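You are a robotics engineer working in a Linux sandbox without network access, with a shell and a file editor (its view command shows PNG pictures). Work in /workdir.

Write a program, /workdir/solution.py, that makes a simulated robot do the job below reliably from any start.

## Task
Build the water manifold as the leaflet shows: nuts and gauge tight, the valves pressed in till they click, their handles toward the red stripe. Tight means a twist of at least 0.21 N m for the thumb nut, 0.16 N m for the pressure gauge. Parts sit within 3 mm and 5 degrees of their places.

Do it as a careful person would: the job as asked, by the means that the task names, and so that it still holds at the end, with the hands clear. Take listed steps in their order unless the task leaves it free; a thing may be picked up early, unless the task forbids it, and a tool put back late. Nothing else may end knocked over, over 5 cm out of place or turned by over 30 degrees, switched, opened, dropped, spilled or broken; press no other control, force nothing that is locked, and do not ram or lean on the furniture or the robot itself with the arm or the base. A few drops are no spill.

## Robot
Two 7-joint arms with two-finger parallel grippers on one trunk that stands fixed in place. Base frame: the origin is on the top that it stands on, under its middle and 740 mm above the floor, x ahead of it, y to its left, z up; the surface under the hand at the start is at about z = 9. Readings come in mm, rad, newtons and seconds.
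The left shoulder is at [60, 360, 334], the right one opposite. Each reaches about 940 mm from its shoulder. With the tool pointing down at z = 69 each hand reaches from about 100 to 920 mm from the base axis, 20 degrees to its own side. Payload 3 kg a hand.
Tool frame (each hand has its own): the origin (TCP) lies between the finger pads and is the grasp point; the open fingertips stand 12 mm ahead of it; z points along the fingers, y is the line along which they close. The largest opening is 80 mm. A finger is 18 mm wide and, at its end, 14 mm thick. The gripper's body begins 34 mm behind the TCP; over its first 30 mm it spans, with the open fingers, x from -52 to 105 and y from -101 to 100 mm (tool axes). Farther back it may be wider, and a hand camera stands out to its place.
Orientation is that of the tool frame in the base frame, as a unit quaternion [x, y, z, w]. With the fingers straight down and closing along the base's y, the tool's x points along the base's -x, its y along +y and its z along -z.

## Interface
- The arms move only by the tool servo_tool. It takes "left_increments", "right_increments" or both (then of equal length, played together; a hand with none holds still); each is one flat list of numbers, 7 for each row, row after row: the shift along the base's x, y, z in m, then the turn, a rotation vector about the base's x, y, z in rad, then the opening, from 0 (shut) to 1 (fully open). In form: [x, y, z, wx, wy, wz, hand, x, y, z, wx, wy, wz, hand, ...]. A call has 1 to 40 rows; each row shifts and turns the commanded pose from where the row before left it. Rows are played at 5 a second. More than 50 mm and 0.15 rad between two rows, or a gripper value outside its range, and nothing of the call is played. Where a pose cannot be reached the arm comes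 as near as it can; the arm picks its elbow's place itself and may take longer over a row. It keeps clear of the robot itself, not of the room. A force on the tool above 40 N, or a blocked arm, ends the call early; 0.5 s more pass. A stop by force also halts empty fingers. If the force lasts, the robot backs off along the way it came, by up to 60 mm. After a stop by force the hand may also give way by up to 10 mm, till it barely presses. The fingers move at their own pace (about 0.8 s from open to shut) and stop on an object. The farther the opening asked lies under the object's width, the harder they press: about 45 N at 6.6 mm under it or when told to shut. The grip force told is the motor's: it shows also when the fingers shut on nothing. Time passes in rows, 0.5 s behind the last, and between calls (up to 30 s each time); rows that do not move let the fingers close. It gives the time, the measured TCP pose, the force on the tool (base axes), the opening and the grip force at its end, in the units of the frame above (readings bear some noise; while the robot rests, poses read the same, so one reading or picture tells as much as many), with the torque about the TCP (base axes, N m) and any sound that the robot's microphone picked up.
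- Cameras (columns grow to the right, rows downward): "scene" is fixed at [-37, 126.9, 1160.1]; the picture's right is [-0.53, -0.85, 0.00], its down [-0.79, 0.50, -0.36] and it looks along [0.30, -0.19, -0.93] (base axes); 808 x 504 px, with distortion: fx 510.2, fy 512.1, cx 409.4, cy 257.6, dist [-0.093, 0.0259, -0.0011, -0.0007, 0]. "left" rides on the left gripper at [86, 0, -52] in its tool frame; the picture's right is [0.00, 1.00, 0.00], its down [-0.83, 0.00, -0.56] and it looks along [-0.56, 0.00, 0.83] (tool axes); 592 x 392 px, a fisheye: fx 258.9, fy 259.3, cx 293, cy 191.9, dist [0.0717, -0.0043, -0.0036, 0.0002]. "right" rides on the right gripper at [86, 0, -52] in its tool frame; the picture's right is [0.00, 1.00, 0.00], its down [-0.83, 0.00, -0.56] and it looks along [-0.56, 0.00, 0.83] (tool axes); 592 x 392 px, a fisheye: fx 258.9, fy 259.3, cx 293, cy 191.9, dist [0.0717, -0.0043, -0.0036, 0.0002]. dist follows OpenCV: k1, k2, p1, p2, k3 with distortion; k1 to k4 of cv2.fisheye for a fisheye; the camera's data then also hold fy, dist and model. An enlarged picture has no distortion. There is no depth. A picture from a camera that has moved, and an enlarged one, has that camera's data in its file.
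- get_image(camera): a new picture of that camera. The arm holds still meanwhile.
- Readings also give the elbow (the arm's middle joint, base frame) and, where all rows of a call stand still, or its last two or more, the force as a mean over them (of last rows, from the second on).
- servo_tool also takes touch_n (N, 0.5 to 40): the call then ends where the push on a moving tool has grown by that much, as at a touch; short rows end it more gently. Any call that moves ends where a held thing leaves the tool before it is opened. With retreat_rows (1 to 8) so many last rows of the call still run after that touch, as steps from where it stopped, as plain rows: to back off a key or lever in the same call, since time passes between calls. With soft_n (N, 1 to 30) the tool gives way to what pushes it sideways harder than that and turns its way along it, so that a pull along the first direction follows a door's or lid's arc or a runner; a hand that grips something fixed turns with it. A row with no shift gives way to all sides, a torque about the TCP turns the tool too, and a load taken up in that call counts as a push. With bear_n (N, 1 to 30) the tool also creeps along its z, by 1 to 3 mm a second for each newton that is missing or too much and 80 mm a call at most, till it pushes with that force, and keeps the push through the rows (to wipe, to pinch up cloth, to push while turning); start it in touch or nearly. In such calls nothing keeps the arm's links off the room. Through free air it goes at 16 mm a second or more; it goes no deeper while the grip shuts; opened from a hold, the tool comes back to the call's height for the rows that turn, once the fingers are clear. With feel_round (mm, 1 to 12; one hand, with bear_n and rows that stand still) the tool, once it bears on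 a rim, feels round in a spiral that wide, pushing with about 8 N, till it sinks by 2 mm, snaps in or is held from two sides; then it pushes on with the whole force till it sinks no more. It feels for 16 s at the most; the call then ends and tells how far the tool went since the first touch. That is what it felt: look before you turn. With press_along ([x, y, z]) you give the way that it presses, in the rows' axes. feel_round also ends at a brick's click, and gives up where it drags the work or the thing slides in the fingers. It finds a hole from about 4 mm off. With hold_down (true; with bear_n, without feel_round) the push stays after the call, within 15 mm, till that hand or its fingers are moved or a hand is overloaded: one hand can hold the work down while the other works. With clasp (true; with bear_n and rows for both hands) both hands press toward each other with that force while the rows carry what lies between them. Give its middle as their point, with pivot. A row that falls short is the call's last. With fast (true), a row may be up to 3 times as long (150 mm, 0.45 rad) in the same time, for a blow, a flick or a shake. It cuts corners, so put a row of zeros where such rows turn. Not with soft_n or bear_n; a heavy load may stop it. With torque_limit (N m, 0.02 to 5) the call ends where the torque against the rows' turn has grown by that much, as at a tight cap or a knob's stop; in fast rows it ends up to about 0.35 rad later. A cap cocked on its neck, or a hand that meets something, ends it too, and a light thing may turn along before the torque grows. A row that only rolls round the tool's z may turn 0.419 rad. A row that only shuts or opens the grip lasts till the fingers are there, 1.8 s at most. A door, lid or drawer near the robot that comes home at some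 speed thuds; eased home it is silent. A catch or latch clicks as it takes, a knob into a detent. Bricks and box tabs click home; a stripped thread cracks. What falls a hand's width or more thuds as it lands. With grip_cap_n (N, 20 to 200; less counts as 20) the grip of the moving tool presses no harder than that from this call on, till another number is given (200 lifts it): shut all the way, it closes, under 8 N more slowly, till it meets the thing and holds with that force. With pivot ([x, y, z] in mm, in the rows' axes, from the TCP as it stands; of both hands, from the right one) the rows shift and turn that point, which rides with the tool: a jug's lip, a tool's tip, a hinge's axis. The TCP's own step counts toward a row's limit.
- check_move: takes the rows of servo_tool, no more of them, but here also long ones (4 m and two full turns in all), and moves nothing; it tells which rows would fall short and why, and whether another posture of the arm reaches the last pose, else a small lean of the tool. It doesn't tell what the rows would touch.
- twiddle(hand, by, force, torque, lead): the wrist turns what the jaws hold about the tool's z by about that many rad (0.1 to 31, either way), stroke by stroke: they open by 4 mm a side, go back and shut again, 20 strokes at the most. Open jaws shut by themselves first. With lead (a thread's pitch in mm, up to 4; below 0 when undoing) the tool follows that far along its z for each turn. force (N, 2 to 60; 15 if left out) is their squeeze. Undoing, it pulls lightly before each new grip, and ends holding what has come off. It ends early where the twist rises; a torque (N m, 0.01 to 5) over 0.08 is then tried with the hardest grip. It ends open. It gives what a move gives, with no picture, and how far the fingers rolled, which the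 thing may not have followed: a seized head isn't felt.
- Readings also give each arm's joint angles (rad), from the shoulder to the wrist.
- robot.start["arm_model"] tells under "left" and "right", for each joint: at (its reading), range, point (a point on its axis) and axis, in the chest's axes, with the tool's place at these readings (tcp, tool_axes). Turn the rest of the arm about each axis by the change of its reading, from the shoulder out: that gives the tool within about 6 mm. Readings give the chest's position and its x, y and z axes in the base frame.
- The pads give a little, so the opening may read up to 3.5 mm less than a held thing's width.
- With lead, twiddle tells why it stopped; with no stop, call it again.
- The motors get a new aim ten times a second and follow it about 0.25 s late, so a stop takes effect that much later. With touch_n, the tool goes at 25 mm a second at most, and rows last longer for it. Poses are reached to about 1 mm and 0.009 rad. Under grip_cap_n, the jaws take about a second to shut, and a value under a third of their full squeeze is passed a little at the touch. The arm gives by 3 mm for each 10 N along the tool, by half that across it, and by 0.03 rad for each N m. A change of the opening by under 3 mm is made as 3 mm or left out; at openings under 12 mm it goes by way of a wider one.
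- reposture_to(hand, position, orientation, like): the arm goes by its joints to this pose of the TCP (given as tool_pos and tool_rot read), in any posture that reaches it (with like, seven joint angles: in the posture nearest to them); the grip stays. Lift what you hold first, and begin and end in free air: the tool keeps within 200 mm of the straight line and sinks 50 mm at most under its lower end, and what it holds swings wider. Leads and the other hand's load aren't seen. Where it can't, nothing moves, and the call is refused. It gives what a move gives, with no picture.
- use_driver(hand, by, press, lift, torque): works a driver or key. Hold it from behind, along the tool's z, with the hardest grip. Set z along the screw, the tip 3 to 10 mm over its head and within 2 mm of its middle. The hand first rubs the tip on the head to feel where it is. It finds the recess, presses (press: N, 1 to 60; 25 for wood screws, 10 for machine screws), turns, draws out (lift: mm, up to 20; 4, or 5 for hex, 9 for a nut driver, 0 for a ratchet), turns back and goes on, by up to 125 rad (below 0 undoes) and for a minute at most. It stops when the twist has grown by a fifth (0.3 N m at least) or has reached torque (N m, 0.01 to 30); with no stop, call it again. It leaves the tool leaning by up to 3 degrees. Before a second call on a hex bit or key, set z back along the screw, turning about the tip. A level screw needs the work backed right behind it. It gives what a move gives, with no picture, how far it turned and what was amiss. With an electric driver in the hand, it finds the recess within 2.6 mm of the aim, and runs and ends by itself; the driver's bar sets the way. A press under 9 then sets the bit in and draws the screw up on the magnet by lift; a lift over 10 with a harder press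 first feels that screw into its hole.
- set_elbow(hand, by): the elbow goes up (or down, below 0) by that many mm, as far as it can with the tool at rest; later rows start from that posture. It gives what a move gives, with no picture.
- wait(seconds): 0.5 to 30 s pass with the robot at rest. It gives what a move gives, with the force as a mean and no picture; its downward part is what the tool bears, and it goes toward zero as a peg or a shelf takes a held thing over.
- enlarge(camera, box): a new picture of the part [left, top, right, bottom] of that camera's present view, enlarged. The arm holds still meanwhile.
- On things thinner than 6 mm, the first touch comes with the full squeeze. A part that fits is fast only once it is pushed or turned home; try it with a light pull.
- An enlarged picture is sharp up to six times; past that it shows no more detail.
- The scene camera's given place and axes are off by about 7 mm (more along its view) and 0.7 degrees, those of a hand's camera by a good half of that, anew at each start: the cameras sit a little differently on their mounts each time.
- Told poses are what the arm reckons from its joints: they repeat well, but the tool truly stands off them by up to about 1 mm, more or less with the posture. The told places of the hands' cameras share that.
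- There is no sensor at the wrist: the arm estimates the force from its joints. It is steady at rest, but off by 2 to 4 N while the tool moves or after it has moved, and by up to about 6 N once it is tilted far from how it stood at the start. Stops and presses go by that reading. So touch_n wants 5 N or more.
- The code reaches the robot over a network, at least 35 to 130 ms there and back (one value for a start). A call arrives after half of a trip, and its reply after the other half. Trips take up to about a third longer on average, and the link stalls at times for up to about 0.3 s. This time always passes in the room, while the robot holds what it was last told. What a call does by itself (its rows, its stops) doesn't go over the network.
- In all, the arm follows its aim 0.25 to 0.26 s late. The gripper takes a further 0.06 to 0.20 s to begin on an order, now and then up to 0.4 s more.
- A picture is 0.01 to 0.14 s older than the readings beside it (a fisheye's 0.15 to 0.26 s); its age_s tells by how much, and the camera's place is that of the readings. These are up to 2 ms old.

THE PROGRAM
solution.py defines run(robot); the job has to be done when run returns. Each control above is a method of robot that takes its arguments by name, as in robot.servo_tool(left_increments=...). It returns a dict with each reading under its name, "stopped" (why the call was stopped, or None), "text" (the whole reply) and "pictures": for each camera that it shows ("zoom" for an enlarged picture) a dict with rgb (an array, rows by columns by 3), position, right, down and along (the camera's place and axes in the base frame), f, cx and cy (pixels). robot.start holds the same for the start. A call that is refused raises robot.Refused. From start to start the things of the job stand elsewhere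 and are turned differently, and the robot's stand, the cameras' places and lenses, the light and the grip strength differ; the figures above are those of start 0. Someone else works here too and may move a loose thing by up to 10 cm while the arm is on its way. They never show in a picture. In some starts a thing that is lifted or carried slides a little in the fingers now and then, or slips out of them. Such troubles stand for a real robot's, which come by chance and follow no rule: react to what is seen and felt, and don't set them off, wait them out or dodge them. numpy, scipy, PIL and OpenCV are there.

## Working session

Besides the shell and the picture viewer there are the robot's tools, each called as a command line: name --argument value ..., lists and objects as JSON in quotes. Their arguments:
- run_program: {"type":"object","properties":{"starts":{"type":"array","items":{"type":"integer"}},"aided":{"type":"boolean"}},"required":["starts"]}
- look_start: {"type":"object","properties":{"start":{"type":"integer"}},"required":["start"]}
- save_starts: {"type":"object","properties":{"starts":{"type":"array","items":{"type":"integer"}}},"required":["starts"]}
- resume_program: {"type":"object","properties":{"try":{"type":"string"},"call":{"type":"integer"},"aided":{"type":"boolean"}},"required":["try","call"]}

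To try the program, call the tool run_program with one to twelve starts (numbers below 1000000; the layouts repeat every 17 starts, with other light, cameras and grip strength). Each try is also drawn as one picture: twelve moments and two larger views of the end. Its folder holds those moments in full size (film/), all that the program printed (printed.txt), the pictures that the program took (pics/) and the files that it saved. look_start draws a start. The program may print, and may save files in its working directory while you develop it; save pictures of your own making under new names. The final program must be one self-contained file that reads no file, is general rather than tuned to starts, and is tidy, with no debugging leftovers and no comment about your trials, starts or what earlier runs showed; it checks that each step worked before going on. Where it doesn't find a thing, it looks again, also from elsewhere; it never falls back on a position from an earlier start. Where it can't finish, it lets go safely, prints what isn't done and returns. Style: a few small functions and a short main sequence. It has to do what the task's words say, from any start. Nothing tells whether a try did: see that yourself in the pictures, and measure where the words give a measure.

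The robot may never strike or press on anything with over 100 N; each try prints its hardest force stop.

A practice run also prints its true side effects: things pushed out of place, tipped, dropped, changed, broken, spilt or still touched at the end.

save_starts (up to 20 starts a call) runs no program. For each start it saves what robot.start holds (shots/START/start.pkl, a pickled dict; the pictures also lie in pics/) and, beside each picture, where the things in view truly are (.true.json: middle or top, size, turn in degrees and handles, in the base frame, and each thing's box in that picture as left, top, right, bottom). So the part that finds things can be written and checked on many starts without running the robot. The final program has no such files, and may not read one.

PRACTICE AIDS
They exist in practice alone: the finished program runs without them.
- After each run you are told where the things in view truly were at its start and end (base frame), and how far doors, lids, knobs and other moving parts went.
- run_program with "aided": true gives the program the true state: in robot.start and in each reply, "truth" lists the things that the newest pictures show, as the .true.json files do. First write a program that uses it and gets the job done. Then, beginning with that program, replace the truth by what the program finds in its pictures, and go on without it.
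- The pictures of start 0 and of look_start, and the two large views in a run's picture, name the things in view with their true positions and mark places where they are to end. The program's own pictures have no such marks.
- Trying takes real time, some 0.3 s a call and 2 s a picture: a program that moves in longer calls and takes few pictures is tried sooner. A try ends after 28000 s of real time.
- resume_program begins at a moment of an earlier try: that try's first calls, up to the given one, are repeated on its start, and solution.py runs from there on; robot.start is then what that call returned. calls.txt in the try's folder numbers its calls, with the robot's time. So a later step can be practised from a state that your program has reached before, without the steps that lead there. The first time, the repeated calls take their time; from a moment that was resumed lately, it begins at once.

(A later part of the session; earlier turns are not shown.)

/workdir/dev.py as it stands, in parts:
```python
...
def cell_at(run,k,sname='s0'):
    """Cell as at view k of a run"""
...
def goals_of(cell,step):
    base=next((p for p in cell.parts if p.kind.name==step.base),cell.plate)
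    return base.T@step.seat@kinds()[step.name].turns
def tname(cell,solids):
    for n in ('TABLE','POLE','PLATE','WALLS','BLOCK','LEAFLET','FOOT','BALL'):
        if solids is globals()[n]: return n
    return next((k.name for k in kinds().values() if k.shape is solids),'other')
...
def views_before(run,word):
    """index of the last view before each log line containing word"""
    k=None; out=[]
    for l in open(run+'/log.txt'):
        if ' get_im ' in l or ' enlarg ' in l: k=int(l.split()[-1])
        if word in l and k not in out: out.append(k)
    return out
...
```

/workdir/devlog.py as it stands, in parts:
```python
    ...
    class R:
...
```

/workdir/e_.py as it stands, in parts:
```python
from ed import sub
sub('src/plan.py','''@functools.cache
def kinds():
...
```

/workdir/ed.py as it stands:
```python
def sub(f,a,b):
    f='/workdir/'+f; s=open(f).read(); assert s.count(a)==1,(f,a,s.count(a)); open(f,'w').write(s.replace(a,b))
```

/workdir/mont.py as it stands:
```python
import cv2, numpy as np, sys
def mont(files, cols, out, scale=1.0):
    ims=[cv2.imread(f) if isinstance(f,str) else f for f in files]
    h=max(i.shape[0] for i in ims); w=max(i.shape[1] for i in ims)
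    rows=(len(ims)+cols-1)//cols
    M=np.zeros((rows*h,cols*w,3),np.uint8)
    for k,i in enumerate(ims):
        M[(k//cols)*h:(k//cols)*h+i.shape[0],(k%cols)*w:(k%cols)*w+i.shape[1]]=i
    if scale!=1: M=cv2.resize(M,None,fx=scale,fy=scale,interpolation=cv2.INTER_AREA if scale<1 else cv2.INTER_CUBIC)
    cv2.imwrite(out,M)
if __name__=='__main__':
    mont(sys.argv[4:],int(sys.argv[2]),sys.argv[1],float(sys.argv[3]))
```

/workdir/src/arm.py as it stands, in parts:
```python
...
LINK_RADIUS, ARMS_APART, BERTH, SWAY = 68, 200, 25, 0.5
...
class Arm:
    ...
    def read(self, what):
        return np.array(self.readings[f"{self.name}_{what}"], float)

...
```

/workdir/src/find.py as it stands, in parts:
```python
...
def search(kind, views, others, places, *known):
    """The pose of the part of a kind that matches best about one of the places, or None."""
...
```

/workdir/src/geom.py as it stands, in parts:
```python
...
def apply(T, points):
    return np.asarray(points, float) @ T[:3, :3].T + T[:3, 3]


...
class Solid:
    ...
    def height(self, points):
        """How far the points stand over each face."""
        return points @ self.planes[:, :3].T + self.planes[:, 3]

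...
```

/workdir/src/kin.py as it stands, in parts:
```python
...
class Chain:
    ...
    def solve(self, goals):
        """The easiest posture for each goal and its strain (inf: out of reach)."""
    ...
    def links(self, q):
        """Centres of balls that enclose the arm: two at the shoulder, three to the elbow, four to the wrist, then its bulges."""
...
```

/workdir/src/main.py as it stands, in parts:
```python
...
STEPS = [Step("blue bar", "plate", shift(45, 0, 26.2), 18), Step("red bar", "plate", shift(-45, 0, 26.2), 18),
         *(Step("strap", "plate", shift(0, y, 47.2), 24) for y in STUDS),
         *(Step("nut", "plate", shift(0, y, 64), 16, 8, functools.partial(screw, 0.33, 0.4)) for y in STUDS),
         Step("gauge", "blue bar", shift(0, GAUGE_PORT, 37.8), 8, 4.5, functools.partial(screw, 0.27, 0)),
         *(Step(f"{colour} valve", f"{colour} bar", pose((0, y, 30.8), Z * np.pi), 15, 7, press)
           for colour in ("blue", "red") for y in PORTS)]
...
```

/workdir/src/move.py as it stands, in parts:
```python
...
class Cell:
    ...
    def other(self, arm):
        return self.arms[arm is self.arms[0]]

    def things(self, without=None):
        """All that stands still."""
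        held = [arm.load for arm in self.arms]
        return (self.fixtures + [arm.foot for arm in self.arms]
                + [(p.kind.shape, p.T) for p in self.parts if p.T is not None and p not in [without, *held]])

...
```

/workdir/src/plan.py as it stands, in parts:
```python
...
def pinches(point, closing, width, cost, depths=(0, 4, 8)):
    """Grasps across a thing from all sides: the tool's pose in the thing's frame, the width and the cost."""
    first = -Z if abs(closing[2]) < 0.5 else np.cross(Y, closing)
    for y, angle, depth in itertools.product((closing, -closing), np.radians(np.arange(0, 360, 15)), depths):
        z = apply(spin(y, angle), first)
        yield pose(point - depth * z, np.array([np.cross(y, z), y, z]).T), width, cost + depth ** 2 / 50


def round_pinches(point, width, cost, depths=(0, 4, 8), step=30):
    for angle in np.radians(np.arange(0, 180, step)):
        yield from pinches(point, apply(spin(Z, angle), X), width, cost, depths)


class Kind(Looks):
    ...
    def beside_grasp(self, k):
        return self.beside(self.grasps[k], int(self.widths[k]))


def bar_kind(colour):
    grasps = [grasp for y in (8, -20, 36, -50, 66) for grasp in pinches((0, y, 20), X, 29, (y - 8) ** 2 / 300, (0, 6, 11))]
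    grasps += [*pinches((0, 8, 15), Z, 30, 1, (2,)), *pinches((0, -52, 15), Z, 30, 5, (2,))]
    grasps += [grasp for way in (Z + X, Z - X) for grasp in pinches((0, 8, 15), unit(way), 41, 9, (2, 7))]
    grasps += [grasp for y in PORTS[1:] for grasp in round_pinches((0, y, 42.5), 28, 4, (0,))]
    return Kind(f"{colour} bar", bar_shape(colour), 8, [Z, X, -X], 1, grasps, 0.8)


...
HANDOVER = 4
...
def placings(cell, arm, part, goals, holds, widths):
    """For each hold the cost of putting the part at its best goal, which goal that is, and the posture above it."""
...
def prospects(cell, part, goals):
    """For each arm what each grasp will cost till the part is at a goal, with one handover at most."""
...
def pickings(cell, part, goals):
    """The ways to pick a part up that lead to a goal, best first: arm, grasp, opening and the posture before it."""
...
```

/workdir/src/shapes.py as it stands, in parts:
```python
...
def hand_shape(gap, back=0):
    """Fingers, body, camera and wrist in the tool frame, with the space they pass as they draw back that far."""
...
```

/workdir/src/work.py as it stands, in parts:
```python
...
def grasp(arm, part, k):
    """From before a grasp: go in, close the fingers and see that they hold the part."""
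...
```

```bash
cd /workdir; grep -l "leant\|passed its limit" runs/037_*/log.txt; for d in runs/037_*; do echo $d snaps $(grep -c "heard: snap" $d/log.txt) other $(grep -o "heard: [a-z]*" $d/log.txt | grep -v snap | sort | uniq -c | tr '\n' ' ') twist $(grep -c "twist at the wrist" $d/log.txt); done; grep -h -m1 -o ".\{0,100\}leant.\{0,150\}" runs/037_*/log.txt
```

```text
runs/037_start120/log.txt
runs/037_start126/log.txt
runs/037_start115 snaps 6 other twist 3
runs/037_start116 snaps 6 other twist 3
runs/037_start118 snaps 6 other twist 3
runs/037_start120 snaps 6 other twist 3
runs/037_start122 snaps 6 other twist 3
runs/037_start123 snaps 6 other twist 3
runs/037_start126 snaps 6 other twist 3
runs/037_start127 snaps 6 other twist 3
runs/037_start128 snaps 6 other twist 3
runs/037_start129 snaps 6 other twist 3
runs/037_start130 snaps 6 other twist 3
runs/037_start131 snaps 6 other twist 3
20} d=[ -0.24  10.84 127.85] [ 219.6 -110.5  132.4] F [-0.5  0.4 -2.3] gap 30.0 the right upper arm leant on something, up to 35 N | hardest press of base, trunk or arm so far: 35 N | stopped in row 14 (right hand): the arm was blocked (upper arm on somet
```

```bash
cd /workdir && grep -n "TROUBLE\|REFUSED\|CHECK\|SAVED\|# pick\|# meet\|# drag\|# taker" runs/037_start130/log.txt | sed 's/  */ /g' | cut -c1-170 | head -70
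```

```text
65:SAVED s0 call 64
74: # pick blue bar left 41 [ 0. 8. 20.] [ 0. -0.26 -0.97] [ 0. -0.26 -0.97]
104:SAVED s1 call 101
115: # pick red bar left 40 [ 0. -20.2 42.5] [ 0. 0.5 -0.87] [-0.49 -0.11 -0.87]
126: # TROUBLE no way was found
128: # TROUBLE no way was found
130: # TROUBLE no way was found
144: # pick red bar left 40 [ 0. -20.2 42.5] [ 0. 0.5 -0.87] [ 0.5 -0.01 -0.87]
155: # meet 29 [ 0. 8. 14.] [ 0. -0. 1.] [[ -0.35 -0.94 -0.01]
177: # TROUBLE the red bar has slid in the fingers
179: # TROUBLE no way was found
181: # TROUBLE no way was found
197: # pick red bar left 40 [ 0. -20.2 42.5] [ 0. 0.5 -0.87] [ 0.5 -0. -0.87]
208: # TROUBLE no way was found
210: # TROUBLE no way was found
212: # TROUBLE no way was found
225: # pick red bar left 40 [ 0. -20.2 42.5] [ 0. 0.5 -0.87] [ 0.5 -0. -0.87]
235: # TROUBLE no way was found
237: # TROUBLE no way was found
239: # TROUBLE no way was found
253: # pick red bar left 40 [ 0. -20.2 42.5] [ 0. 0.5 -0.87] [-0.5 -0. -0.87]
283:SAVED s2 call 263
291: # pick strap left 36 [-1.29 0. 17.83] [ 0.26 0. -0.97] [-0.25 0.04 -0.97]
321:SAVED s3 call 299
329: # pick strap left 36 [ 1.29 0. 17.83] [-0.26 0. -0.97] [ 0.01 -0.26 -0.97]
359:SAVED s4 call 335
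372: # pick nut left 43 [ 0. 0. 15.5] [ 0. 0. -1.] [ 0. 0. -1.]
383:REFUSED left reposture_to was refused: it found no way there; nothing moved
422:SAVED s5 call 386
439: # pick nut right 43 [ 0. 0. 15.5] [ 0. 0. -1.] [-0. -0. -1.]
484:SAVED s6 call 438
499: # pick gauge right 62 [ 0. 0. 31.] [ 0. 0. -1.] [ 0. -0. -1.]
537:SAVED s7 call 486
550: # pick blue valve left 27 [0. 4. 4.5] [ 0. -1. 0.] [-0. -0. -1.]
560: # meet 35 [ 6. 0. 44.] [ 0. -0.26 -0.97] [[ 0.09 -0.29 -0.95]
570: # taker sees [-0.13 -0.06 -0.13] [0.1 0.09 0.04] q 0.82 
605:SAVED s8 call 545
616: # pick blue valve left 27 [0. 7.73 2.43] [ 0. -0.97 0.26] [-0.23 0.11 -0.97]
626: # meet 23 [ 0. 0. 44.] [ 0. 0. -1.] [[ 0. -0.51 -0.86]
635: # taker sees [-0.1 0.21 -0.16] [ 0.16 -0.06 -0.04] q 0.89 
669:SAVED s9 call 602
683: # pick blue valve left 21 [-2.07 7.73 4.5 ] [ 0.26 -0.97 0. ] [-0.03 0.26 -0.97]
693: # meet 35 [ 6. 0. 44.] [ 0. 0. -1.] [[ 0.23 -0.76 -0.6 ]
696:REFUSED left reposture_to was refused: it found no way there; nothing moved
705: # taker sees [-0.02 0.28 -0.07] [ 0.25 0.02 -0.13] q 0.87 
739:SAVED s10 call 662
750: # pick red valve left 27 [0. 4. 4.5] [ 0. -1. 0.] [-0. -0. -1.]
760: # meet 35 [ 6. 0. 44.] [ 0. -0.26 -0.97] [[ -0.11 -0.43 -0.89]
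768: # taker sees [-0.01 -0.08 -0.08] [ 0.04 -0.03 0.05] q 0.84 
800:SAVED s11 call 716
819: # pick red valve left 27 [0. 4. 4.5] [ 0. -1. 0.] [-0. -0. -1.]
829: # meet 35 [ 6. 0. 48.] [ 0. 0. -1.] [[ -0.13 -0.54 -0.83]
840: # taker sees [ 0.07 0.28 -0.09] [ 0.24 -0.08 -0.09] q 0.85 
875:SAVED s12 call 784
885: # pick red valve right 47 [ 6. 0. 44.] [ 0. 0. -1.] [-0.03 0.74 -0.67]
```

```bash
cd /workdir && sed -n '115,127p;144,182p;253,272p' runs/037_start130/log.txt | sed 's/  */ /g' | cut -c1-170
```

```text
 # pick red bar left 40 [ 0. -20.2 42.5] [ 0. 0.5 -0.87] [-0.49 -0.11 -0.87]
114 216s/464 L enlarg {'box': [244, 0, 334, 328]} [265.5 592.3 94.1] F [1.6 3.8 4.2] gap 40.0 27
 # last look [-0.25 0.78 0.07] [ 0. -0. 0.02] q 0.91 
115 218s/466 L servo_ {'touch_n': 8} d=[-19.92 -3.99 -34.53] [245.9 588.3 59.7] F [1.1 2.2 2.9] gap 40.0 
116 220s/468 L servo_ {'touch_n': 8} d=[-10.1 -2.11 -17.45] [235.7 585.9 43. ] F [1.8 3.1 1.3] gap 40.0 
117 221s/470 L servo_ d=[0. 0. 0.] [235.8 585.8 43. ] F [1.9 3. 1.3] gap 29.3 
118 223s/472 L servo_ {'touch_n': 15} d=[ 0. 0. 15.] [235.6 585.9 58.1] F [ 1.9 3. -1.3] gap 29.3 
119 228s/479 L servo_ {'touch_n': 20} d=[ 20.53 4.83 123.59] [256.5 590.9 181.2] F [ 0.5 3.5 -1. ] gap 29.3 
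121 229s/482 L get_im [256.3 591. 181. ] F [ 0.4 3.5 -1. ] gap 29.3 28
 # hold red bar [-0.02 -0.28 0.02] [ 0.01 -0.05 -0.11] q 0.08 
 # slid? [-12.45 0.03 -2.28] [ -0.05 -21.44 0.27] q 0.89 score 0.61 
 # TROUBLE no way was found
122 237s/500 L servo_ d=[0. 0. 0.] [256.3 591. 181. ] F [ 0.4 3.6 -1.2] gap 29.3 
 # pick red bar left 40 [ 0. -20.2 42.5] [ 0. 0.5 -0.87] [ 0.5 -0.01 -0.87]
140 284s/579 L enlarg {'box': [244, 0, 334, 328]} [411.2 609.5 94.7] F [-2.6 3.9 -0.4] gap 41.5 31
 # last look [0.12 0.49 0.11] [ 0. -0. 0.04] q 0.90 
141 287s/581 L servo_ {'touch_n': 8} d=[ 19.68 0.51 -35.21] [430.8 610.8 59.3] F [-1.4 2. 0.3] gap 41.5 
142 288s/583 L servo_ {'touch_n': 8} d=[ 10.07 -0.89 -17.14] [441.2 610.2 41.8] F [1.2 2.5 1.9] gap 41.5 
143 290s/585 L servo_ d=[0. 0. 0.] [441.2 610.3 41.9] F [1.5 2.6 2.1] gap 29.3 
144 291s/586 L servo_ {'touch_n': 15} d=[ 0. 0. 15.] [440.6 609.6 57.1] F [-1.1 0.5 -0.4] gap 29.3 
145 297s/594 L servo_ {'touch_n': 20} d=[-20.71 0.27 123.81] [420. 609.9 180. ] F [-1.1 1.8 -2.8] gap 29.3 
147 298s/596 L get_im [419.7 610.4 180.3] F [-1.4 2.2 -2.6] gap 29.3 32
 # hold red bar [0.28 0.1 0.32] [ 0. -0.22 0.02] q 0.39 
 # slid? [-3. 0.02 -0.39] [ 0. -6.58 0.03] q 0.94 score 0.74 
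 # meet 29 [ 0. 8. 14.] [ 0. -0. 1.] [[ -0.35 -0.94 -0.01]
 [332.65 83.58 210.15]]
148 309s/628 R servo_ d=[0. 0. 0.] [ 458.9 -360.7 397.7] F [ 1.1 -0.6 -0.6] gap 40.9 
149 318s/659 L repost [298.7 633.4 163.6] F [ 0.2 1. -1.9] gap 29.3 
150 321s/663 L repost [482.8 247.9 262. ] F [ 2.5 2.6 -3.2] gap 29.3 
151 323s/666 L repost [332.4 83.9 210. ] F [ 4.3 3.9 -3.6] gap 29.3 
152 326s/671 R repost [ 337.2 -165.4 266.7] F [ 0.7 -0.5 0.8] gap 40.9 
153 328s/674 R repost [ 386.6 -126.1 237.3] F [0.2 0.8 1.2] gap 40.9 
154 330s/676 R repost [316.5 -4.6 232.3] F [-0.8 -0.5 -2.1] gap 40.9 
156 331s/679 R enlarg {'box': [215, 0, 352, 252]} [316.7 -4.7 232.2] F [-0.7 -0.4 -2.1] gap 40.9 33
158 332s/682 L get_im [332.8 83.8 210.1] F [ 3.8 2.7 -3.4] gap 29.3 34
 # hold red bar [-0.32 0.24 0.38] [ 0.02 -0.13 -0.08] q 0.53 
 # slid? [-3.17 0.21 0.21] [ 0.11 -3.61 -0.15] q 0.88 score 0.71 
159 346s/722 R repost [ 538. -114.8 229.5] F [-0.8 0.6 -1. ] gap 40.9 
160 348s/726 R repost [ 458.2 -360.6 397.9] F [ 0.4 -1.1 1. ] gap 40.9 
161 356s/748 L repost [280.9 66.1 351.2] F [ 2.2 2.8 -1.9] gap 29.3 
162 358s/750 L repost [260. 147.9 289.1] F [2.4 3. 0.6] gap 29.3 
163 360s/754 L repost [294.2 288. 208. ] F [-0.5 2.9 -0.4] gap 29.3 
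165 361s/756 L get_im [294.3 288. 208.1] F [-0.4 2.8 -0.2] gap 29.3 35
 # hold red bar [-0.07 -0.28 -0.01] [-0.02 -0.1 0.1 ] q 0.29 
 # slid? [-4.76 -0.08 -1.29] [-0.03 -8.55 0.1 ] q 0.88 score 0.67 
166 373s/788 L servo_ {'touch_n': 15} d=[ 0. 0. 139.72] [294.3 287.9 347.8] F [-1.2 2.8 -0.9] gap 29.3 
 # TROUBLE the red bar has slid in the fingers
167 374s/790 L servo_ d=[0. 0. 0.] [294.4 287.9 347.6] F [-1. 2.8 -1.1] gap 29.3 
 # TROUBLE no way was found
168 377s/795 L servo_ d=[0. 0. 0.] [294.4 287.9 347.6] F [-1.1 2.8 -1. ] gap 29.3 
 # TROUBLE no way was found
169 379s/799 L servo_ d=[0. 0. 0.] [294.4 287.9 347.6] F [-1.3 2.7 -1. ] gap 29.3 
 # pick red bar left 40 [ 0. -20.2 42.5] [ 0. 0.5 -0.87] [-0.5 -0. -0.87]
238 561s/1091 L enlarg {'box': [244, 0, 334, 327]} [510.6 609.8 94.9] F [2.3 2.9 1.8] gap 41.2 46
 # last look [0.35 0.98 0.02] [ 0. -0. 0.07] q 0.92 
239 564s/1093 L servo_ {'touch_n': 8} d=[-19.82 0.68 -34.93] [490.2 610.6 59.5] F [-1. 0.9 -0.3] gap 41.2 
240 565s/1094 L servo_ {'touch_n': 8} d=[ -9.37 -0.2 -16.88] [482. 610.6 43.1] F [0.8 2. 1.7] gap 41.2 
241 567s/1096 L servo_ d=[0. 0. 0.] [482.8 610.7 44.9] F [2.3 1.3 6. ] gap 26.7 
242 568s/1098 L servo_ {'touch_n': 15} d=[ 0. 0. 15.] [482. 610.1 57.9] F [ 0.2 3.3 -0.4] gap 26.7 
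243 574s/1107 L servo_ {'touch_n': 20} d=[ 20.78 0.47 123.76] [502.4 610. 181.5] F [ 1.4 3.7 -1.1] gap 26.7 
245 575s/1109 L get_im [502.4 610.1 181.3] F [ 1.4 3.8 -0.9] gap 26.7 47
 # hold red bar [-0.37 0.39 -0.39] [-0.03 0.05 0.29] q 0.76 
246 580s/1119 L repost [315.6 464.1 273.8] F [2.8 4.1 1.9] gap 26.7 
247 581s/1123 L repost [294.6 288.8 210.3] F [-0.1 3. 1.6] gap 26.7 
249 582s/1126 L get_im [294.9 289. 210.3] F [0. 3. 1.6] gap 26.7 48
 # hold red bar [-0.19 -0.11 -0.26] [-0.01 0.05 0.04] q 0.85 
 # aim [-0.65 -0.81 -0.14] q 0.40
250 589s/1137 L servo_ {'touch_n': 8} d=[ -0.93 -1.07 -112.01] [295.2 288.8 97.5] F [-0.8 1.8 -0.1] gap 26.7 
252 590s/1140 L get_im [295.1 288.9 97.6] F [-0.6 1.7 -0.1] gap 26.7 49
 # hold red bar [ 0.01 -0.17 -0.11] [ 0.01 -0.02 -0.06] q 0.87 
 # aim [-0.37 -0.56 0.08] q 0.49
253 592s/1142 L servo_ {'touch_n': 8} d=[-0.66 -0.69 -6.2 ] [294.1 287.8 91.4] F [-0.2 2.1 -0.2] gap 26.7 
```

```bash
cd /workdir && for s in 120 126; do n=$(grep -n -m1 "leant\|passed its limit" runs/037_start$s/log.txt | cut -d: -f1); sed -n "$((n-9)),$((n+3))p" runs/037_start$s/log.txt | sed 's/  */ /g; s/| hardest press[^|]*//; s/hardest press[^|]*//' | cut -c1-330; echo; done
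```

```text
140 306s/626 R repost [ 497.5 -184.7 314.8] F [-0.5 -0.3 -1. ] gap 41.0 
141 307s/627 R repost [ 219. -100.9 77.6] F [ 0.7 1.1 -0.3] gap 41.0 
 # pick red bar right 41 [ 0. 8. 20.] [ 0. 0.26 -0.97] [-0. -0.26 -0.97]
144 308s/630 R enlarg {'box': [232, 0, 342, 308]} [ 219.5 -100.9 77.7] F [ 0.7 1.1 -0.4] gap 41.0 31
 # last look [ 0.26 -0.65 -0.17] [-0. -0. 0.09] q 0.89 
145 311s/633 R servo_ {'touch_n': 8} d=[ 0.56 -11.8 -38.69] [ 220.7 -113.2 38.6] F [-0.4 0.2 -0.1] gap 41.0 
146 312s/635 R servo_ {'touch_n': 8} d=[ -0.66 -4.68 -18.91] [ 219.5 -117.8 20. ] F [0. 0.2 0.4] gap 41.0 
147 314s/636 R servo_ d=[0. 0. 0.] [ 219.4 -117.9 20. ] F [-0.3 -0.2 1.2] gap 30.0 
148 315s/638 R servo_ {'touch_n': 15} d=[ 0. 0. 15.] [ 219.2 -118.2 35.4] F [-0.2 0.2 -3.5] gap 30.0 
149 321s/647 R servo_ {'touch_n': 20} d=[ -0.24 10.84 127.85] [ 219.6 -110.5 132.4] F [-0.5 0.4 -2.3] gap 30.0 the right upper arm leant on something, up to 35 N | stopped in row 14 (right hand): the arm was blocked (upper arm on something outside); the commanded pose is now the measured one
151 322s/650 R get_im [ 219.6 -110.3 132.5] F [-0.4 0.4 -2.4] gap 30.0 32
 # hold red bar [ 0.11 0.22 -0.19] [-0. 0.17 0.07] q 0.91 
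152 326s/657 L repost [377. 660.7 391.1] F [-1.7 0.4 -1. ] gap 41.3 

415 1238s/2121 L servo_ {'touch_n': 8} d=[ -0.64 0.41 -32.2 ] [384.8 101.4 126.5] F [ 0.3 -0.7 0.3] gap 23.5 
417 1240s/2124 L get_im [384.7 101.4 126.6] F [ 0.3 -0.7 0.3] gap 23.5 87
 # hold blue valve [0.3 0. 0.04] [0.02 0. 0.02] q 0.85 
 # aim [-0.64 0.44 0.02] q 0.66
418 1241s/2127 L servo_ {'touch_n': 8} d=[ 0.53 0.04 -7.11] [385. 100.9 119. ] F [0.8 1. 0.5] gap 23.5 
419 1243s/2132 L servo_ {'touch_n': 6} d=[ 0.23 0.54 -13.51] [385.3 102.3 111.2] F [-0.2 1.8 -0.4] gap 23.5 stopped in row 6 (left hand): the force on the tool changed by as much as was asked; the commanded pose now lies on the row's line, as far along as the tool got
 # left [0.07 0.86 9.71]
420 1260s/2180 L servo_ {'bear_n': 8, 'feel_round': 3, 'press_along': [0, 0, -1]} d=[0. 0. 0.] [387.6 101.5 105.2] F [-1.7 13.3 9.9] gap 23.6 the left tool went since the first touch: [2.2, -0.7, -4.0]
 # left after feeling [2.37 0.06 3.71]
421 1263s/2191 L servo_ {'touch_n': 30} d=[ -2.37 -0.06 -18.71] [387.2 101. 102.7] F [-1.1 1. 2.1] gap 23.5 heard: snap | stopped in row 14 (left hand): the force on the tool passed its limit at 42 N (the readings are from after the stop); the commanded pose is now the measured one
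 # left [ 1.97 -0.44 1.21] [-1.1 1. 2.1]
 # left [ 1.97 -0.44 1.21] [-1.1 1. 2.1]
422 1265s/2193 L servo_ d=[0. 0. 0.] [387.2 101.1 102.6] F [0.3 0. 1.3] gap 30.5 
```

```bash
cd /workdir && export OMP_NUM_THREADS=1 OPENBLAS_NUM_THREADS=1 && cat > a_.py <<'E'
from dev import *
for k in (31,32):
    c=cell_at('runs/037_start120',k); R=c.arms[1]; L=R.chain.links(R.q[None])[0]
    print(R.q, L[[2,3,4,10,11,12,13]].round().tolist())
    for solids,T in c.things():
        for j,s in enumerate(solids):
            g=s.height(apply(inv(T),L[2:])).max(1)-LINK_RADIUS
            if g.min()<40 and T is not R.foot[1]: print('  ',tname(c,solids),j,g.argmin()+2,g.min().round())
print(c.fixtures[2][1][:3,3])
c=cell_at('runs/037_start130',26); p=[p for p in c.parts if p.kind.name=='red bar'][0]; kind=p.kind; goals=goals_of(c,STEPS[1])
for a in c.arms:
    co=placings(c,a,p,goals,kind.grasps,kind.widths)[0]
    print(a.name,(co<30).sum())
    for k in np.argsort(co+kind.costs)[:12]: print('  ',k,kind.widths[k],kind.grasps[k][:3,3],kind.grasps[k][:3,2],kind.grasps[k][:3,1],'%.1f %.1f'%(co[k],kind.costs[k]))
pr=prospects(c,p,goals)
for a,k,o,q in pickings(c,p,goals)[:8]: print(a.name,k,kind.widths[k],kind.grasps[k][:3,3],kind.grasps[k][:3,2],pr[a][k], kind.costs[k] + HANDOVER + np.min(kind.beside_grasp(k) + pr[c.other(a)]))
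E
python3 a_.py
```

```text
[-0.56  0.5   1.42  2.79 -0.99  0.81  0.23] [[114.0, -365.0, 415.0], [177.0, -370.0, 511.0], [240.0, -376.0, 606.0], [141.0, -410.0, 510.0], [273.0, -405.0, 582.0], [207.0, -347.0, 629.0], [281.0, -261.0, 520.0]]
   WALLS 1 10 19.0
[-0.99  0.52  1.9   2.84 -0.83  0.93  0.1 ] [[102.0, -381.0, 420.0], [150.0, -405.0, 521.0], [199.0, -430.0, 621.0], [115.0, -443.0, 507.0], [235.0, -455.0, 598.0], [163.0, -404.0, 645.0], [247.0, -303.0, 558.0]]
   WALLS 1 11 -25.0
[-544.2 1783.   586.6]
left 4
   225 28 [  0.  -20.2  42.5] [ 0.    0.5  -0.87] [1. 0. 0.] 5.5 4.0
   226 28 [  0.  -20.2  42.5] [ 0.    0.71 -0.71] [1. 0. 0.] 7.5 4.0
   99 29 [  0.  -53.   25.2] [ 0.    0.5  -0.87] [1. 0. 0.] 4.7 11.9
   100 29 [  0.   -55.5   29.53] [ 0.    0.5  -0.87] [1. 0. 0.] 4.7 13.6
   6 29 [ 0.   5.  25.2] [ 0.    0.5  -0.87] [1. 0. 0.] 118.4 0.7
   33 29 [  0. -20.  20.] [ 0.    0.26 -0.97] [1. 0. 0.] 117.5 2.6
   36 29 [  0. -20.  20.] [ 0.    0.5  -0.87] [1. 0. 0.] 117.9 2.6
   7 29 [ 0.    2.5  29.53] [ 0.    0.5  -0.87] [1. 0. 0.] 118.3 2.4
   34 29 [  0.   -21.55  25.8 ] [ 0.    0.26 -0.97] [1. 0. 0.] 117.5 3.3
   37 29 [  0.  -23.   25.2] [ 0.    0.5  -0.87] [1. 0. 0.] 117.8 3.3
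   61 29 [  0.   -21.55  25.8 ] [ 0.    0.26 -0.97] [-1. -0. -0.] 117.8 3.3
   224 28 [  0.  -20.2  42.5] [ 0.    0.26 -0.97] [1. 0. 0.] 117.6 4.0
right 109
   15 29 [ 0.  8. 20.] [ 0.  0. -1.] [-1. -0. -0.] 1.0 0.0
   0 29 [ 0.  8. 20.] [ 0.  0. -1.] [1. 0. 0.] 1.3 0.0
   16 29 [ 0.  8. 26.] [ 0.  0. -1.] [-1. -0. -0.] 1.0 0.7
   18 29 [ 0.  8. 20.] [ 0.   -0.26 -0.97] [-1. -0. -0.] 1.9 0.0
   3 29 [ 0.  8. 20.] [ 0.    0.26 -0.97] [1. 0. 0.] 2.0 0.0
   1 29 [ 0.  8. 26.] [ 0.  0. -1.] [1. 0. 0.] 1.3 0.7
   28 29 [ 0.    6.45 25.8 ] [ 0.    0.26 -0.97] [-1. -0. -0.] 1.7 0.7
   19 29 [ 0.    9.55 25.8 ] [ 0.   -0.26 -0.97] [-1. -0. -0.] 2.0 0.7
   4 29 [ 0.    6.45 25.8 ] [ 0.    0.26 -0.97] [1. 0. 0.] 2.0 0.7
   17 29 [ 0.  8. 31.] [ 0.  0. -1.] [-1. -0. -0.] 1.0 2.4
   48 29 [  0. -20.  20.] [ 0.  0. -1.] [-1. -0. -0.] 1.0 2.6
   77 29 [ 0. 36. 20.] [ 0.  0. -1.] [-1. -0. -0.] 1.1 2.6
left 225 28 [  0.  -20.2  42.5] [ 0.    0.5  -0.87] 9.45849886247814 inf
left 226 28 [  0.  -20.2  42.5] [ 0.    0.71 -0.71] 11.470168538093564 inf
left 99 29 [  0.  -53.   25.2] [ 0.    0.5  -0.87] 16.665106268734228 inf
left 100 29 [  0.   -55.5   29.53] [ 0.    0.5  -0.87] 18.325449238024127 inf
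left 121 29 [  0.   -51.55  25.8 ] [ 0.    0.26 -0.97] 29.083405043541767 29.083405043541767
left 122 29 [  0.   -52.85  30.63] [ 0.    0.26 -0.97] 30.78340504354177 30.78340504354177
```

```bash
cd /workdir && export OMP_NUM_THREADS=1 OPENBLAS_NUM_THREADS=1 && cat > a_.py <<'E'
from dev import *
c=cell_at('runs/037_start130',26); p=[p for p in c.parts if p.kind.name=='red bar'][0]; kind=p.kind; goals=goals_of(c,STEPS[1])
co=placings(c,c.arms[1],p,goals,kind.grasps,kind.widths)[0]+kind.costs
top=np.flatnonzero(kind.grasps[:,2,2]<-.6); res=[]
for k in top:
    t=kind.beside_grasp(int(k))+co; j=t.argmin(); res.append((t[j]+kind.costs[k],k,j))
d=lambda k:'%d w%d %s z%s x%s'%(k,kind.widths[k],kind.grasps[k][:3,3],kind.grasps[k][:3,2],kind.grasps[k][:3,0])
for t,k,j in sorted(res)[:10]: print('%.1f'%t,d(k),'->',d(j))
L=c.arms[0]
for k in (6,33,36,37,99,225):
    for T in (goals[0]@kind.grasps[k],kind.hover@goals[0]@kind.grasps[k]): print(k,L.chain.solve(T))
E
python3 a_.py | sed 's/  */ /g'; python3 - <<'E'
import glob,re
for run in sorted(glob.glob('/workdir/runs/03[047]_*')+glob.glob('/workdir/runs/02[679]_*')):
    try: L=open(run+'/log.txt').read().split('\n')
    except OSError: continue
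    for i,l in enumerate(L):
        m=re.search(r'# pick (\w+) bar (\w+) (\d+)\S* \[([^\]]*)\] \[([^\]]*)\]',l)
        if m:
            p=[float(x) for x in m[4].split()]
            if abs(p[1]-8)<15: continue
            seg=[]
            for x in L[i+1:i+45]:
                if 'SAVED' in x or '# pick' in x or 'taker' in x: break
                if '# slid?' in x: seg.append(re.findall(r'\[([^\]]*)\]',x)[1].split()[1])
            g=re.search(r'gap ([\d.]+)',L[i+6])
            print(run[14:17]+run[23:],m[1],m[2],p,m[5].split()[1],g and g[1],seg)
E
```

```text
17.4 136 w29 [ 0. 67.55 25.8 ] z[ 0. -0.26 -0.97] x[ 0. 0.97 -0.26] -> 61 w29 [ 0. -21.55 25.8 ] z[ 0. 0.26 -0.97] x[ 0. -0.97 -0.26]
18.2 200 w28 [ 0. 35.8 42.5] z[ 0. -0.26 -0.97] x[ 0. 0.97 -0.26] -> 121 w29 [ 0. -51.55 25.8 ] z[ 0. 0.26 -0.97] x[ 0. -0.97 -0.26]
18.6 137 w29 [ 0. 68.85 30.63] z[ 0. -0.26 -0.97] x[ 0. 0.97 -0.26] -> 61 w29 [ 0. -21.55 25.8 ] z[ 0. 0.26 -0.97] x[ 0. -0.97 -0.26]
18.7 76 w29 [ 0. 38.85 30.63] z[ 0. -0.26 -0.97] x[ 0. 0.97 -0.26] -> 121 w29 [ 0. -51.55 25.8 ] z[ 0. 0.26 -0.97] x[ 0. -0.97 -0.26]
25.1 121 w29 [ 0. -51.55 25.8 ] z[ 0. 0.26 -0.97] x[ 0. -0.97 -0.26] -> 123 w29 [ 0. 66. 20.] z[ 0. 0. -1.] x[-0. 1. 0.]
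25.2 123 w29 [ 0. 66. 20.] z[ 0. 0. -1.] x[-0. 1. 0.] -> 121 w29 [ 0. -51.55 25.8 ] z[ 0. 0.26 -0.97] x[ 0. -0.97 -0.26]
25.6 124 w29 [ 0. 66. 26.] z[ 0. 0. -1.] x[-0. 1. 0.] -> 121 w29 [ 0. -51.55 25.8 ] z[ 0. 0.26 -0.97] x[ 0. -0.97 -0.26]
26.3 144 w29 [ 0. 69. 25.2] z[ 0. -0.5 -0.87] x[ 0. -0.87 0.5 ] -> 121 w29 [ 0. -51.55 25.8 ] z[ 0. 0.26 -0.97] x[ 0. -0.97 -0.26]
26.8 122 w29 [ 0. -52.85 30.63] z[ 0. 0.26 -0.97] x[ 0. -0.97 -0.26] -> 123 w29 [ 0. 66. 20.] z[ 0. 0. -1.] x[-0. 1. 0.]
27.3 125 w29 [ 0. 66. 31.] z[ 0. 0. -1.] x[-0. 1. 0.] -> 121 w29 [ 0. -51.55 25.8 ] z[ 0. 0.26 -0.97] x[ 0. -0.97 -0.26]
6 (array([[ 0.92, 0.54, -0.19, 2.55, 2.54, -0.51, -3.38]]), array([9.97]))
6 (array([[ 1.03, -0.71, -0.61, 3. , -0.85, 1.27, -0.48]]), array([27.77]))
33 (array([[ 0.61, 0.4 , 0.06, 2.62, 2.46, -0.37, -3.38]]), array([7.34]))
33 (array([[-1.66, 1.44, 1.94, 2.98, -1.25, 1.75, -0.24]]), array([28.96]))
36 (array([[ 0.93, 0.57, -0.15, 2.49, 2.58, -0.54, -3.38]]), array([10.84]))
36 (array([[ 1.26, -0.69, -0.77, 2.96, -0.88, 1.31, -0.36]]), array([27.19]))
37 (array([[ 1.54, 0.8 , -0.95, 2.47, -2.71, -0.54, 1.81]]), array([11.95]))
37 (array([[ 1. , -0.6 , -0.47, 2.97, -0.73, 1.2 , -0.48]]), array([27.08]))
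99 (array([[ 0.64, 0.1 , -0.08, 2.89, -0.82, 0.61, -0.23]]), array([1.11]))
99 (array([[ 0.97, -0.5 , -0.34, 2.92, -0.61, 1.15, -0.48]]), array([1.44]))
225 (array([[-1.21, 0.72, 1.48, 2.9 , -1.38, 1.26, -0. ]]), array([27.17]))
225 (array([[ 0.53, -0.61, 0.05, 2.99, -0.46, 1.11, -0.73]]), array([2.16]))
02635 blue left [0.0, -20.0, 20.0] 0.26 30.0 []
02637 blue right [0.0, 35.8, 42.5] 0. 26.6 []
02644 blue left [0.0, -20.2, 42.5] 0.26 29.2 ['-23.32']
02644 red left [0.0, -20.0, 20.0] 0.26 30.0 []
02645 red left [0.0, -20.2, 42.5] 0.71 29.2 []
02646 blue left [0.0, -20.0, 20.0] 0.26 30.0 []
02650 red left [0.0, -20.0, 20.0] 0.26 30.2 []
02752 blue left [0.0, -20.0, 20.0] 0.26 30.0 []
02752 red left [0.0, -20.2, 42.5] 0.5 29.3 ['-15.82', '-4.27']
02760 red left [0.0, -20.2, 42.5] 0.5 29.2 ['-11.46', '-0.32', '-4.91', '-3.96']
02762 red left [0.0, -20.2, 42.5] 0.5 29.2 []
02763 blue left [0.0, -20.0, 20.0] 0.26 30.0 []
02763 red left [0.0, -20.2, 42.5] 0.5 29.2 ['-20.97']
02765 red left [-2.0, -52.0, 15.0] 0. 41.9 []
02766 blue right [0.0, 35.8, 42.5] 0. 26.9 []
02969 blue left [0.0, -20.0, 20.0] 0.26 29.9 []
02969 red left [0.0, -20.2, 42.5] 0.5 29.2 ['-20.77']
02971 blue right [0.0, 35.8, 42.5] 0. 26.7 []
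02977 red left [0.0, -20.2, 42.5] 0.5 29.4 ['-21.']
02978 blue left [0.0, -20.2, 42.5] 0.26 26.9 []
02979 red left [0.0, -20.2, 42.5] 0.5 29.2 ['-20.4']
02980 blue left [0.0, -20.0, 20.0] 0.26 29.9 []
02980 red left [0.0, -20.2, 42.5] 0.5 29.2 []
03086 blue left [0.0, -20.0, 20.0] 0.26 30.0 []
03086 red left [0.0, -20.2, 42.5] 0.5 29.2 ['-20.85']
03088 blue right [0.0, 35.8, 42.5] 0. 26.7 []
03094 red left [0.0, -20.2, 42.5] 0.5 29.2 ['-21.01']
03096 red left [0.0, -20.2, 42.5] 0.71 29.4 ['-6.02', '-0.17']
03097 blue left [0.0, -20.0, 20.0] 0.26 29.9 []
03097 red left [0.0, -20.2, 42.5] 0.5 29.2 ['-20.88']
034103 blue left [0.0, -20.0, 20.0] 0.26 30.1 []
034103 red left [0.0, -20.2, 42.5] 0.5 29.3 ['-21.07']
034105 blue right [0.0, 35.8, 42.5] 0. 27.0 []
034111 red left [0.0, -20.2, 42.5] 0.5 29.3 ['-10.61', '-9.54']
034113 red left [0.0, -20.2, 42.5] 0.5 29.2 ['-5.95']
034114 blue left [0.0, -20.0, 20.0] 0.26 30.0 []
034114 red left [0.0, -20.2, 42.5] 0.5 29.3 ['-21.14']
03494 red left [0.0, -20.2, 42.5] 0.5 29.2 ['-20.5']
03496 red left [0.0, -20.2, 42.5] 0.71 29.4 []
03496 red left [0.0, -20.2, 42.5] 0.71 29.4 ['-4.95']
03496 red left [0.0, -20.2, 42.5] 0.26 26.7 []
03496 red left [0.0, -20.0, 20.0] 0.26 30.0 []
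03496 red left [0.0, -20.0, 20.0] 0.26 30.0 []
03496 red left [0.0, -20.2, 42.5] 0.26 26.7 []
037120 blue left [0.0, -20.0, 20.0] 0.26 30.0 []
037120 red left [0.0, -20.2, 42.5] 0.5 29.2 ['-20.78']
037122 blue right [0.0, 35.8, 42.5] 0. 26.7 []
037128 red left [0.0, -20.2, 42.5] 0.5 29.3 ['-10.25', '-10.04']
037129 blue left [0.0, -20.2, 42.5] 0.26 26.6 []
037130 red left [0.0, -20.2, 42.5] 0.5 29.3 ['-21.44']
037130 red left [0.0, -20.2, 42.5] 0.5 29.3 ['-6.58', '-3.61', '-8.55']
037130 red left [0.0, -20.2, 42.5] 0.5 29.3 ['-21.33']
037130 red left [0.0, -20.2, 42.5] 0.5 29.3 []
037130 red left [0.0, -20.2, 42.5] 0.5 26.7 []
037131 blue left [0.0, -20.0, 20.0] 0.26 30.0 []
037131 red left [0.0, -20.2, 42.5] 0.5 40.0 []
037131 red left [0.0, 35.8, 42.5] -0.26 26.8 ['-0.66', '2.52']
```

```bash
cd /workdir && export OMP_NUM_THREADS=1 OPENBLAS_NUM_THREADS=1 && cat > a_.py <<'E'
from ed import sub
sub('src/plan.py','''def bar_kind(colour):
    grasps = [grasp for y in (8, -20, 36, -50, 66) for grasp in pinches((0, y, 20), X, 29, (y - 8) ** 2 / 300, (0, 6, 11))]
''','''def bar_kind(colour):
    """A bar is held by a port only with the fingertips clear of its body, on whose edges it would tip."""
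    grasps = [grasp for y in (8, -20, 36, -36, -50, 66) for grasp in pinches((0, y, 20), X, 29, (y - 8) ** 2 / 400, (0, 6, 11))]
''')
sub('src/plan.py','''round_pinches((0, y, 42.5), 28, 4, (0,))]''','''round_pinches((0, y, 43), 28, 8, (0, 3))
               if apply(grasp[0], hand_shape(28)[0].points)[:, 2].min() > 30.5]''')
E
python3 a_.py; cat > a_.py <<'E'
from dev import *
for s in (130,120,128,131,122,129):
    run='runs/037_start%d'%s
    for st,k in zip(STEPS,views_before(run,'# pick')[:2]):
        c=cell_at(run,k); p=[p for p in c.parts if p.kind.name==st.name][0]; kind=p.kind; goals=goals_of(c,st)
        o=pickings(c,p,goals)
        print(s,st.name,len(o),[(a.name[0],int(kind.widths[k]),kind.grasps[k][1:3,3].round().tolist(),kind.grasps[k][1,2].round(2).item()) for a,k,_,q in o[:3]])
E
python3 a_.py; grep -n "# sits\|# again\|TROUBLE\|# meet\|# pick" runs/037_start118/log.txt | sed 's/  */ /g' | cut -c1-150 | sed -n '16,48p'; grep -B12 -A25 -m1 TROUBLE runs/037_start123/log.txt | grep "#" | sed 's/  */ /g' | cut -c1-150
```

```text
130 blue bar 30 [('l', 29, [8.0, 20.0], -0.26), ('l', 29, [10.0, 26.0], -0.26), ('l', 29, [36.0, 20.0], -0.26)]
130 red bar 10 [('l', 29, [-39.0, 25.0], 0.5), ('l', 28, [-21.0, 46.0], 0.25), ('l', 29, [-42.0, 30.0], 0.5)]
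120 blue bar 30 [('l', 29, [-20.0, 20.0], 0.26), ('l', 29, [-22.0, 26.0], 0.26), ('l', 29, [-20.0, 20.0], 0.0)]
120 red bar 1 [('l', 29, [-39.0, 25.0], 0.5)]
128 blue bar 30 [('l', 29, [8.0, 20.0], 0.26), ('l', 29, [6.0, 26.0], 0.26), ('l', 29, [8.0, 20.0], -0.26)]
128 red bar 1 [('l', 29, [-39.0, 25.0], 0.5)]
131 blue bar 30 [('l', 29, [-20.0, 20.0], 0.26), ('l', 29, [-22.0, 26.0], 0.26), ('l', 29, [5.0, 25.0], 0.5)]
131 red bar 0 []
122 blue bar 60 [('r', 28, [36.0, 43.0], 0.0), ('r', 28, [36.0, 43.0], 0.0), ('r', 28, [36.0, 43.0], 0.0)]
122 red bar 60 [('l', 29, [8.0, 20.0], 0.26), ('l', 29, [8.0, 20.0], 0.0), ('l', 29, [6.0, 26.0], 0.26)]
129 blue bar 34 [('l', 29, [36.0, 20.0], 0.26), ('l', 29, [8.0, 20.0], 0.0), ('l', 29, [8.0, 20.0], -0.26)]
129 red bar 30 [('l', 29, [8.0, 20.0], 0.26), ('l', 29, [6.0, 26.0], 0.26), ('l', 29, [-20.0, 20.0], 0.26)]
434: # sits gauge [-1.3 0.08 2.35] [0.1 0.05 0. ] q 0.51 
446: # pick blue valve right 47 [ 6. 4. 44.] [ 0. -1. 0.] [ 0. -0. -1.]
456: # meet 15 [0. 0. 4.5] [-0.26 0.97 0. ] [[ 0.22 0.98 0.03]
473: # meet 35 [ 6. 0. 44.] [ 0. 0. -1.] [[ 0.05 -0.8 -0.59]
515: # sits blue valve [-0.94 -0.66 2.83] [-0.6 0.25 -0.48] q 0.53 
519: # again blue valve right 35 [ 0. 0. 44.] [ 0. 0. -1.] 0
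527: # TROUBLE the blue valve did not sit in its place
532: # sits blue valve [ 0.58 -0.37 3.5 ] [ 0.32 -0.26 0.7 ] q 0.76 
536: # again blue valve right 35 [ 0. 0. 44.] [ 0. 0. -1.] 0
544: # TROUBLE the blue valve did not sit in its place
549: # sits blue valve [0.36 0.12 3.28] [ 0.23 -0.21 1.13] q 0.79 
564: # pick blue valve left 27 [0. 7.73 2.43] [ 0. -0.97 0.26] [-0.18 -0.19 -0.97]
574: # meet 23 [ 0. 0. 48.] [ 0. 0. -1.] [[ -0.14 -0.69 -0.71]
613: # sits blue valve [0.53 0.1 3.65] [-0.47 -0.36 1.85] q 0.85 
617: # again blue valve right 35 [ 0. 0. 44.] [ 0. 0. -1.] 0
625: # TROUBLE the blue valve did not sit in its place
630: # sits blue valve [ 0.3 -0.3 3.09] [ 0.05 -0.4 1.12] q 0.86 
641: # pick blue valve right 27 [0. 7.73 2.43] [ 0. -0.97 0.26] [-0.25 0.06 -0.97]
651: # meet 23 [ 0. 0. 44.] [ 0.26 0. -0.97] [[ -0.21 0.81 -0.54]
690: # sits blue valve [ 0.25 -0.37 3.63] [0.3 0.26 0.1 ] q 0.74 
693: # again blue valve right 35 [ 0. 0. 48.] [ 0. 0. -1.] 0
701: # TROUBLE the blue valve did not sit in its place
706: # sits blue valve [ 0.41 -0.23 3.72] [-0.11 0.23 1.05] q 0.78 
710: # again blue valve right 35 [ 0. 0. 48.] [ 0. 0. -1.] 0
718: # TROUBLE the blue valve did not sit in its place
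723: # sits blue valve [0.35 0.31 3.46] [-0.37 0.1 -0.07] q 0.76 
736: # pick red valve right 47 [ 6. 5.66 49.66] [ 0. -0.71 -0.71] [-0.67 -0.21 -0.71]
746: # meet 15 [0. 1.04 0.64] [ 0. -0.26 0.97] [[ -0.03 0.67 -0.74]
762: # meet 23 [ 0. 0. 44.] [ 0. 0. -1.] [[ -0.03 -0.95 -0.3 ]
804: # sits red valve [-0.23 0.21 0.65] [ 0.11 -0.12 0.3 ] q 0.78 
817: # pick red valve right 47 [ 6. 3.86 45.04] [ 0. -0.97 -0.26] [-0.15 0.21 -0.97]
827: # meet 15 [-0.27 1. 0.64] [ 0.07 -0.25 0.97] [[ -0.21 0.81 -0.56]
845: # meet 23 [ 0. 0. 44.] [ 0. 0. -1.] [[ -0.1 -0.95 -0.3 ]
 # sits red valve [-0.27 -0.56 0.41] [0.49 0.46 4.63] q 0.63 
 # again red valve right 35 [ 0. 0. 44.] [ 0. 0. -1.] 0
 # left [ 0.2 -0.11 0.4 ] [ 0.6 -0.9 3.3]
 # left [ 0.2 -0.11 0.4 ] [ 0.6 -0.9 3.3]
 # TROUBLE the red valve did not sit in its place
 # sits red valve [ 0.03 0.02 -0.75] [-0.15 -0.68 0.77] q 0.83 
 # search red valve [ 524.65 -478.94 12.42] [-0. 1. -0.] score 1.64 
 # pick red valve right 27 [0. 4. 4.5] [ 0. -1. 0.] [-0. 0. -1.]
 # last look [-0.22 0.27 0.22] [-0. -0. 0.3] q 0.87 
 # hold red valve [-0.08 -0.08 -0.18] [0. 0.18 0. ] q 0.86 
 # meet 35 [ 6. 0. 44.] [ 0. 0. -1.] [[ 0.14 0.8 -0.59]
```

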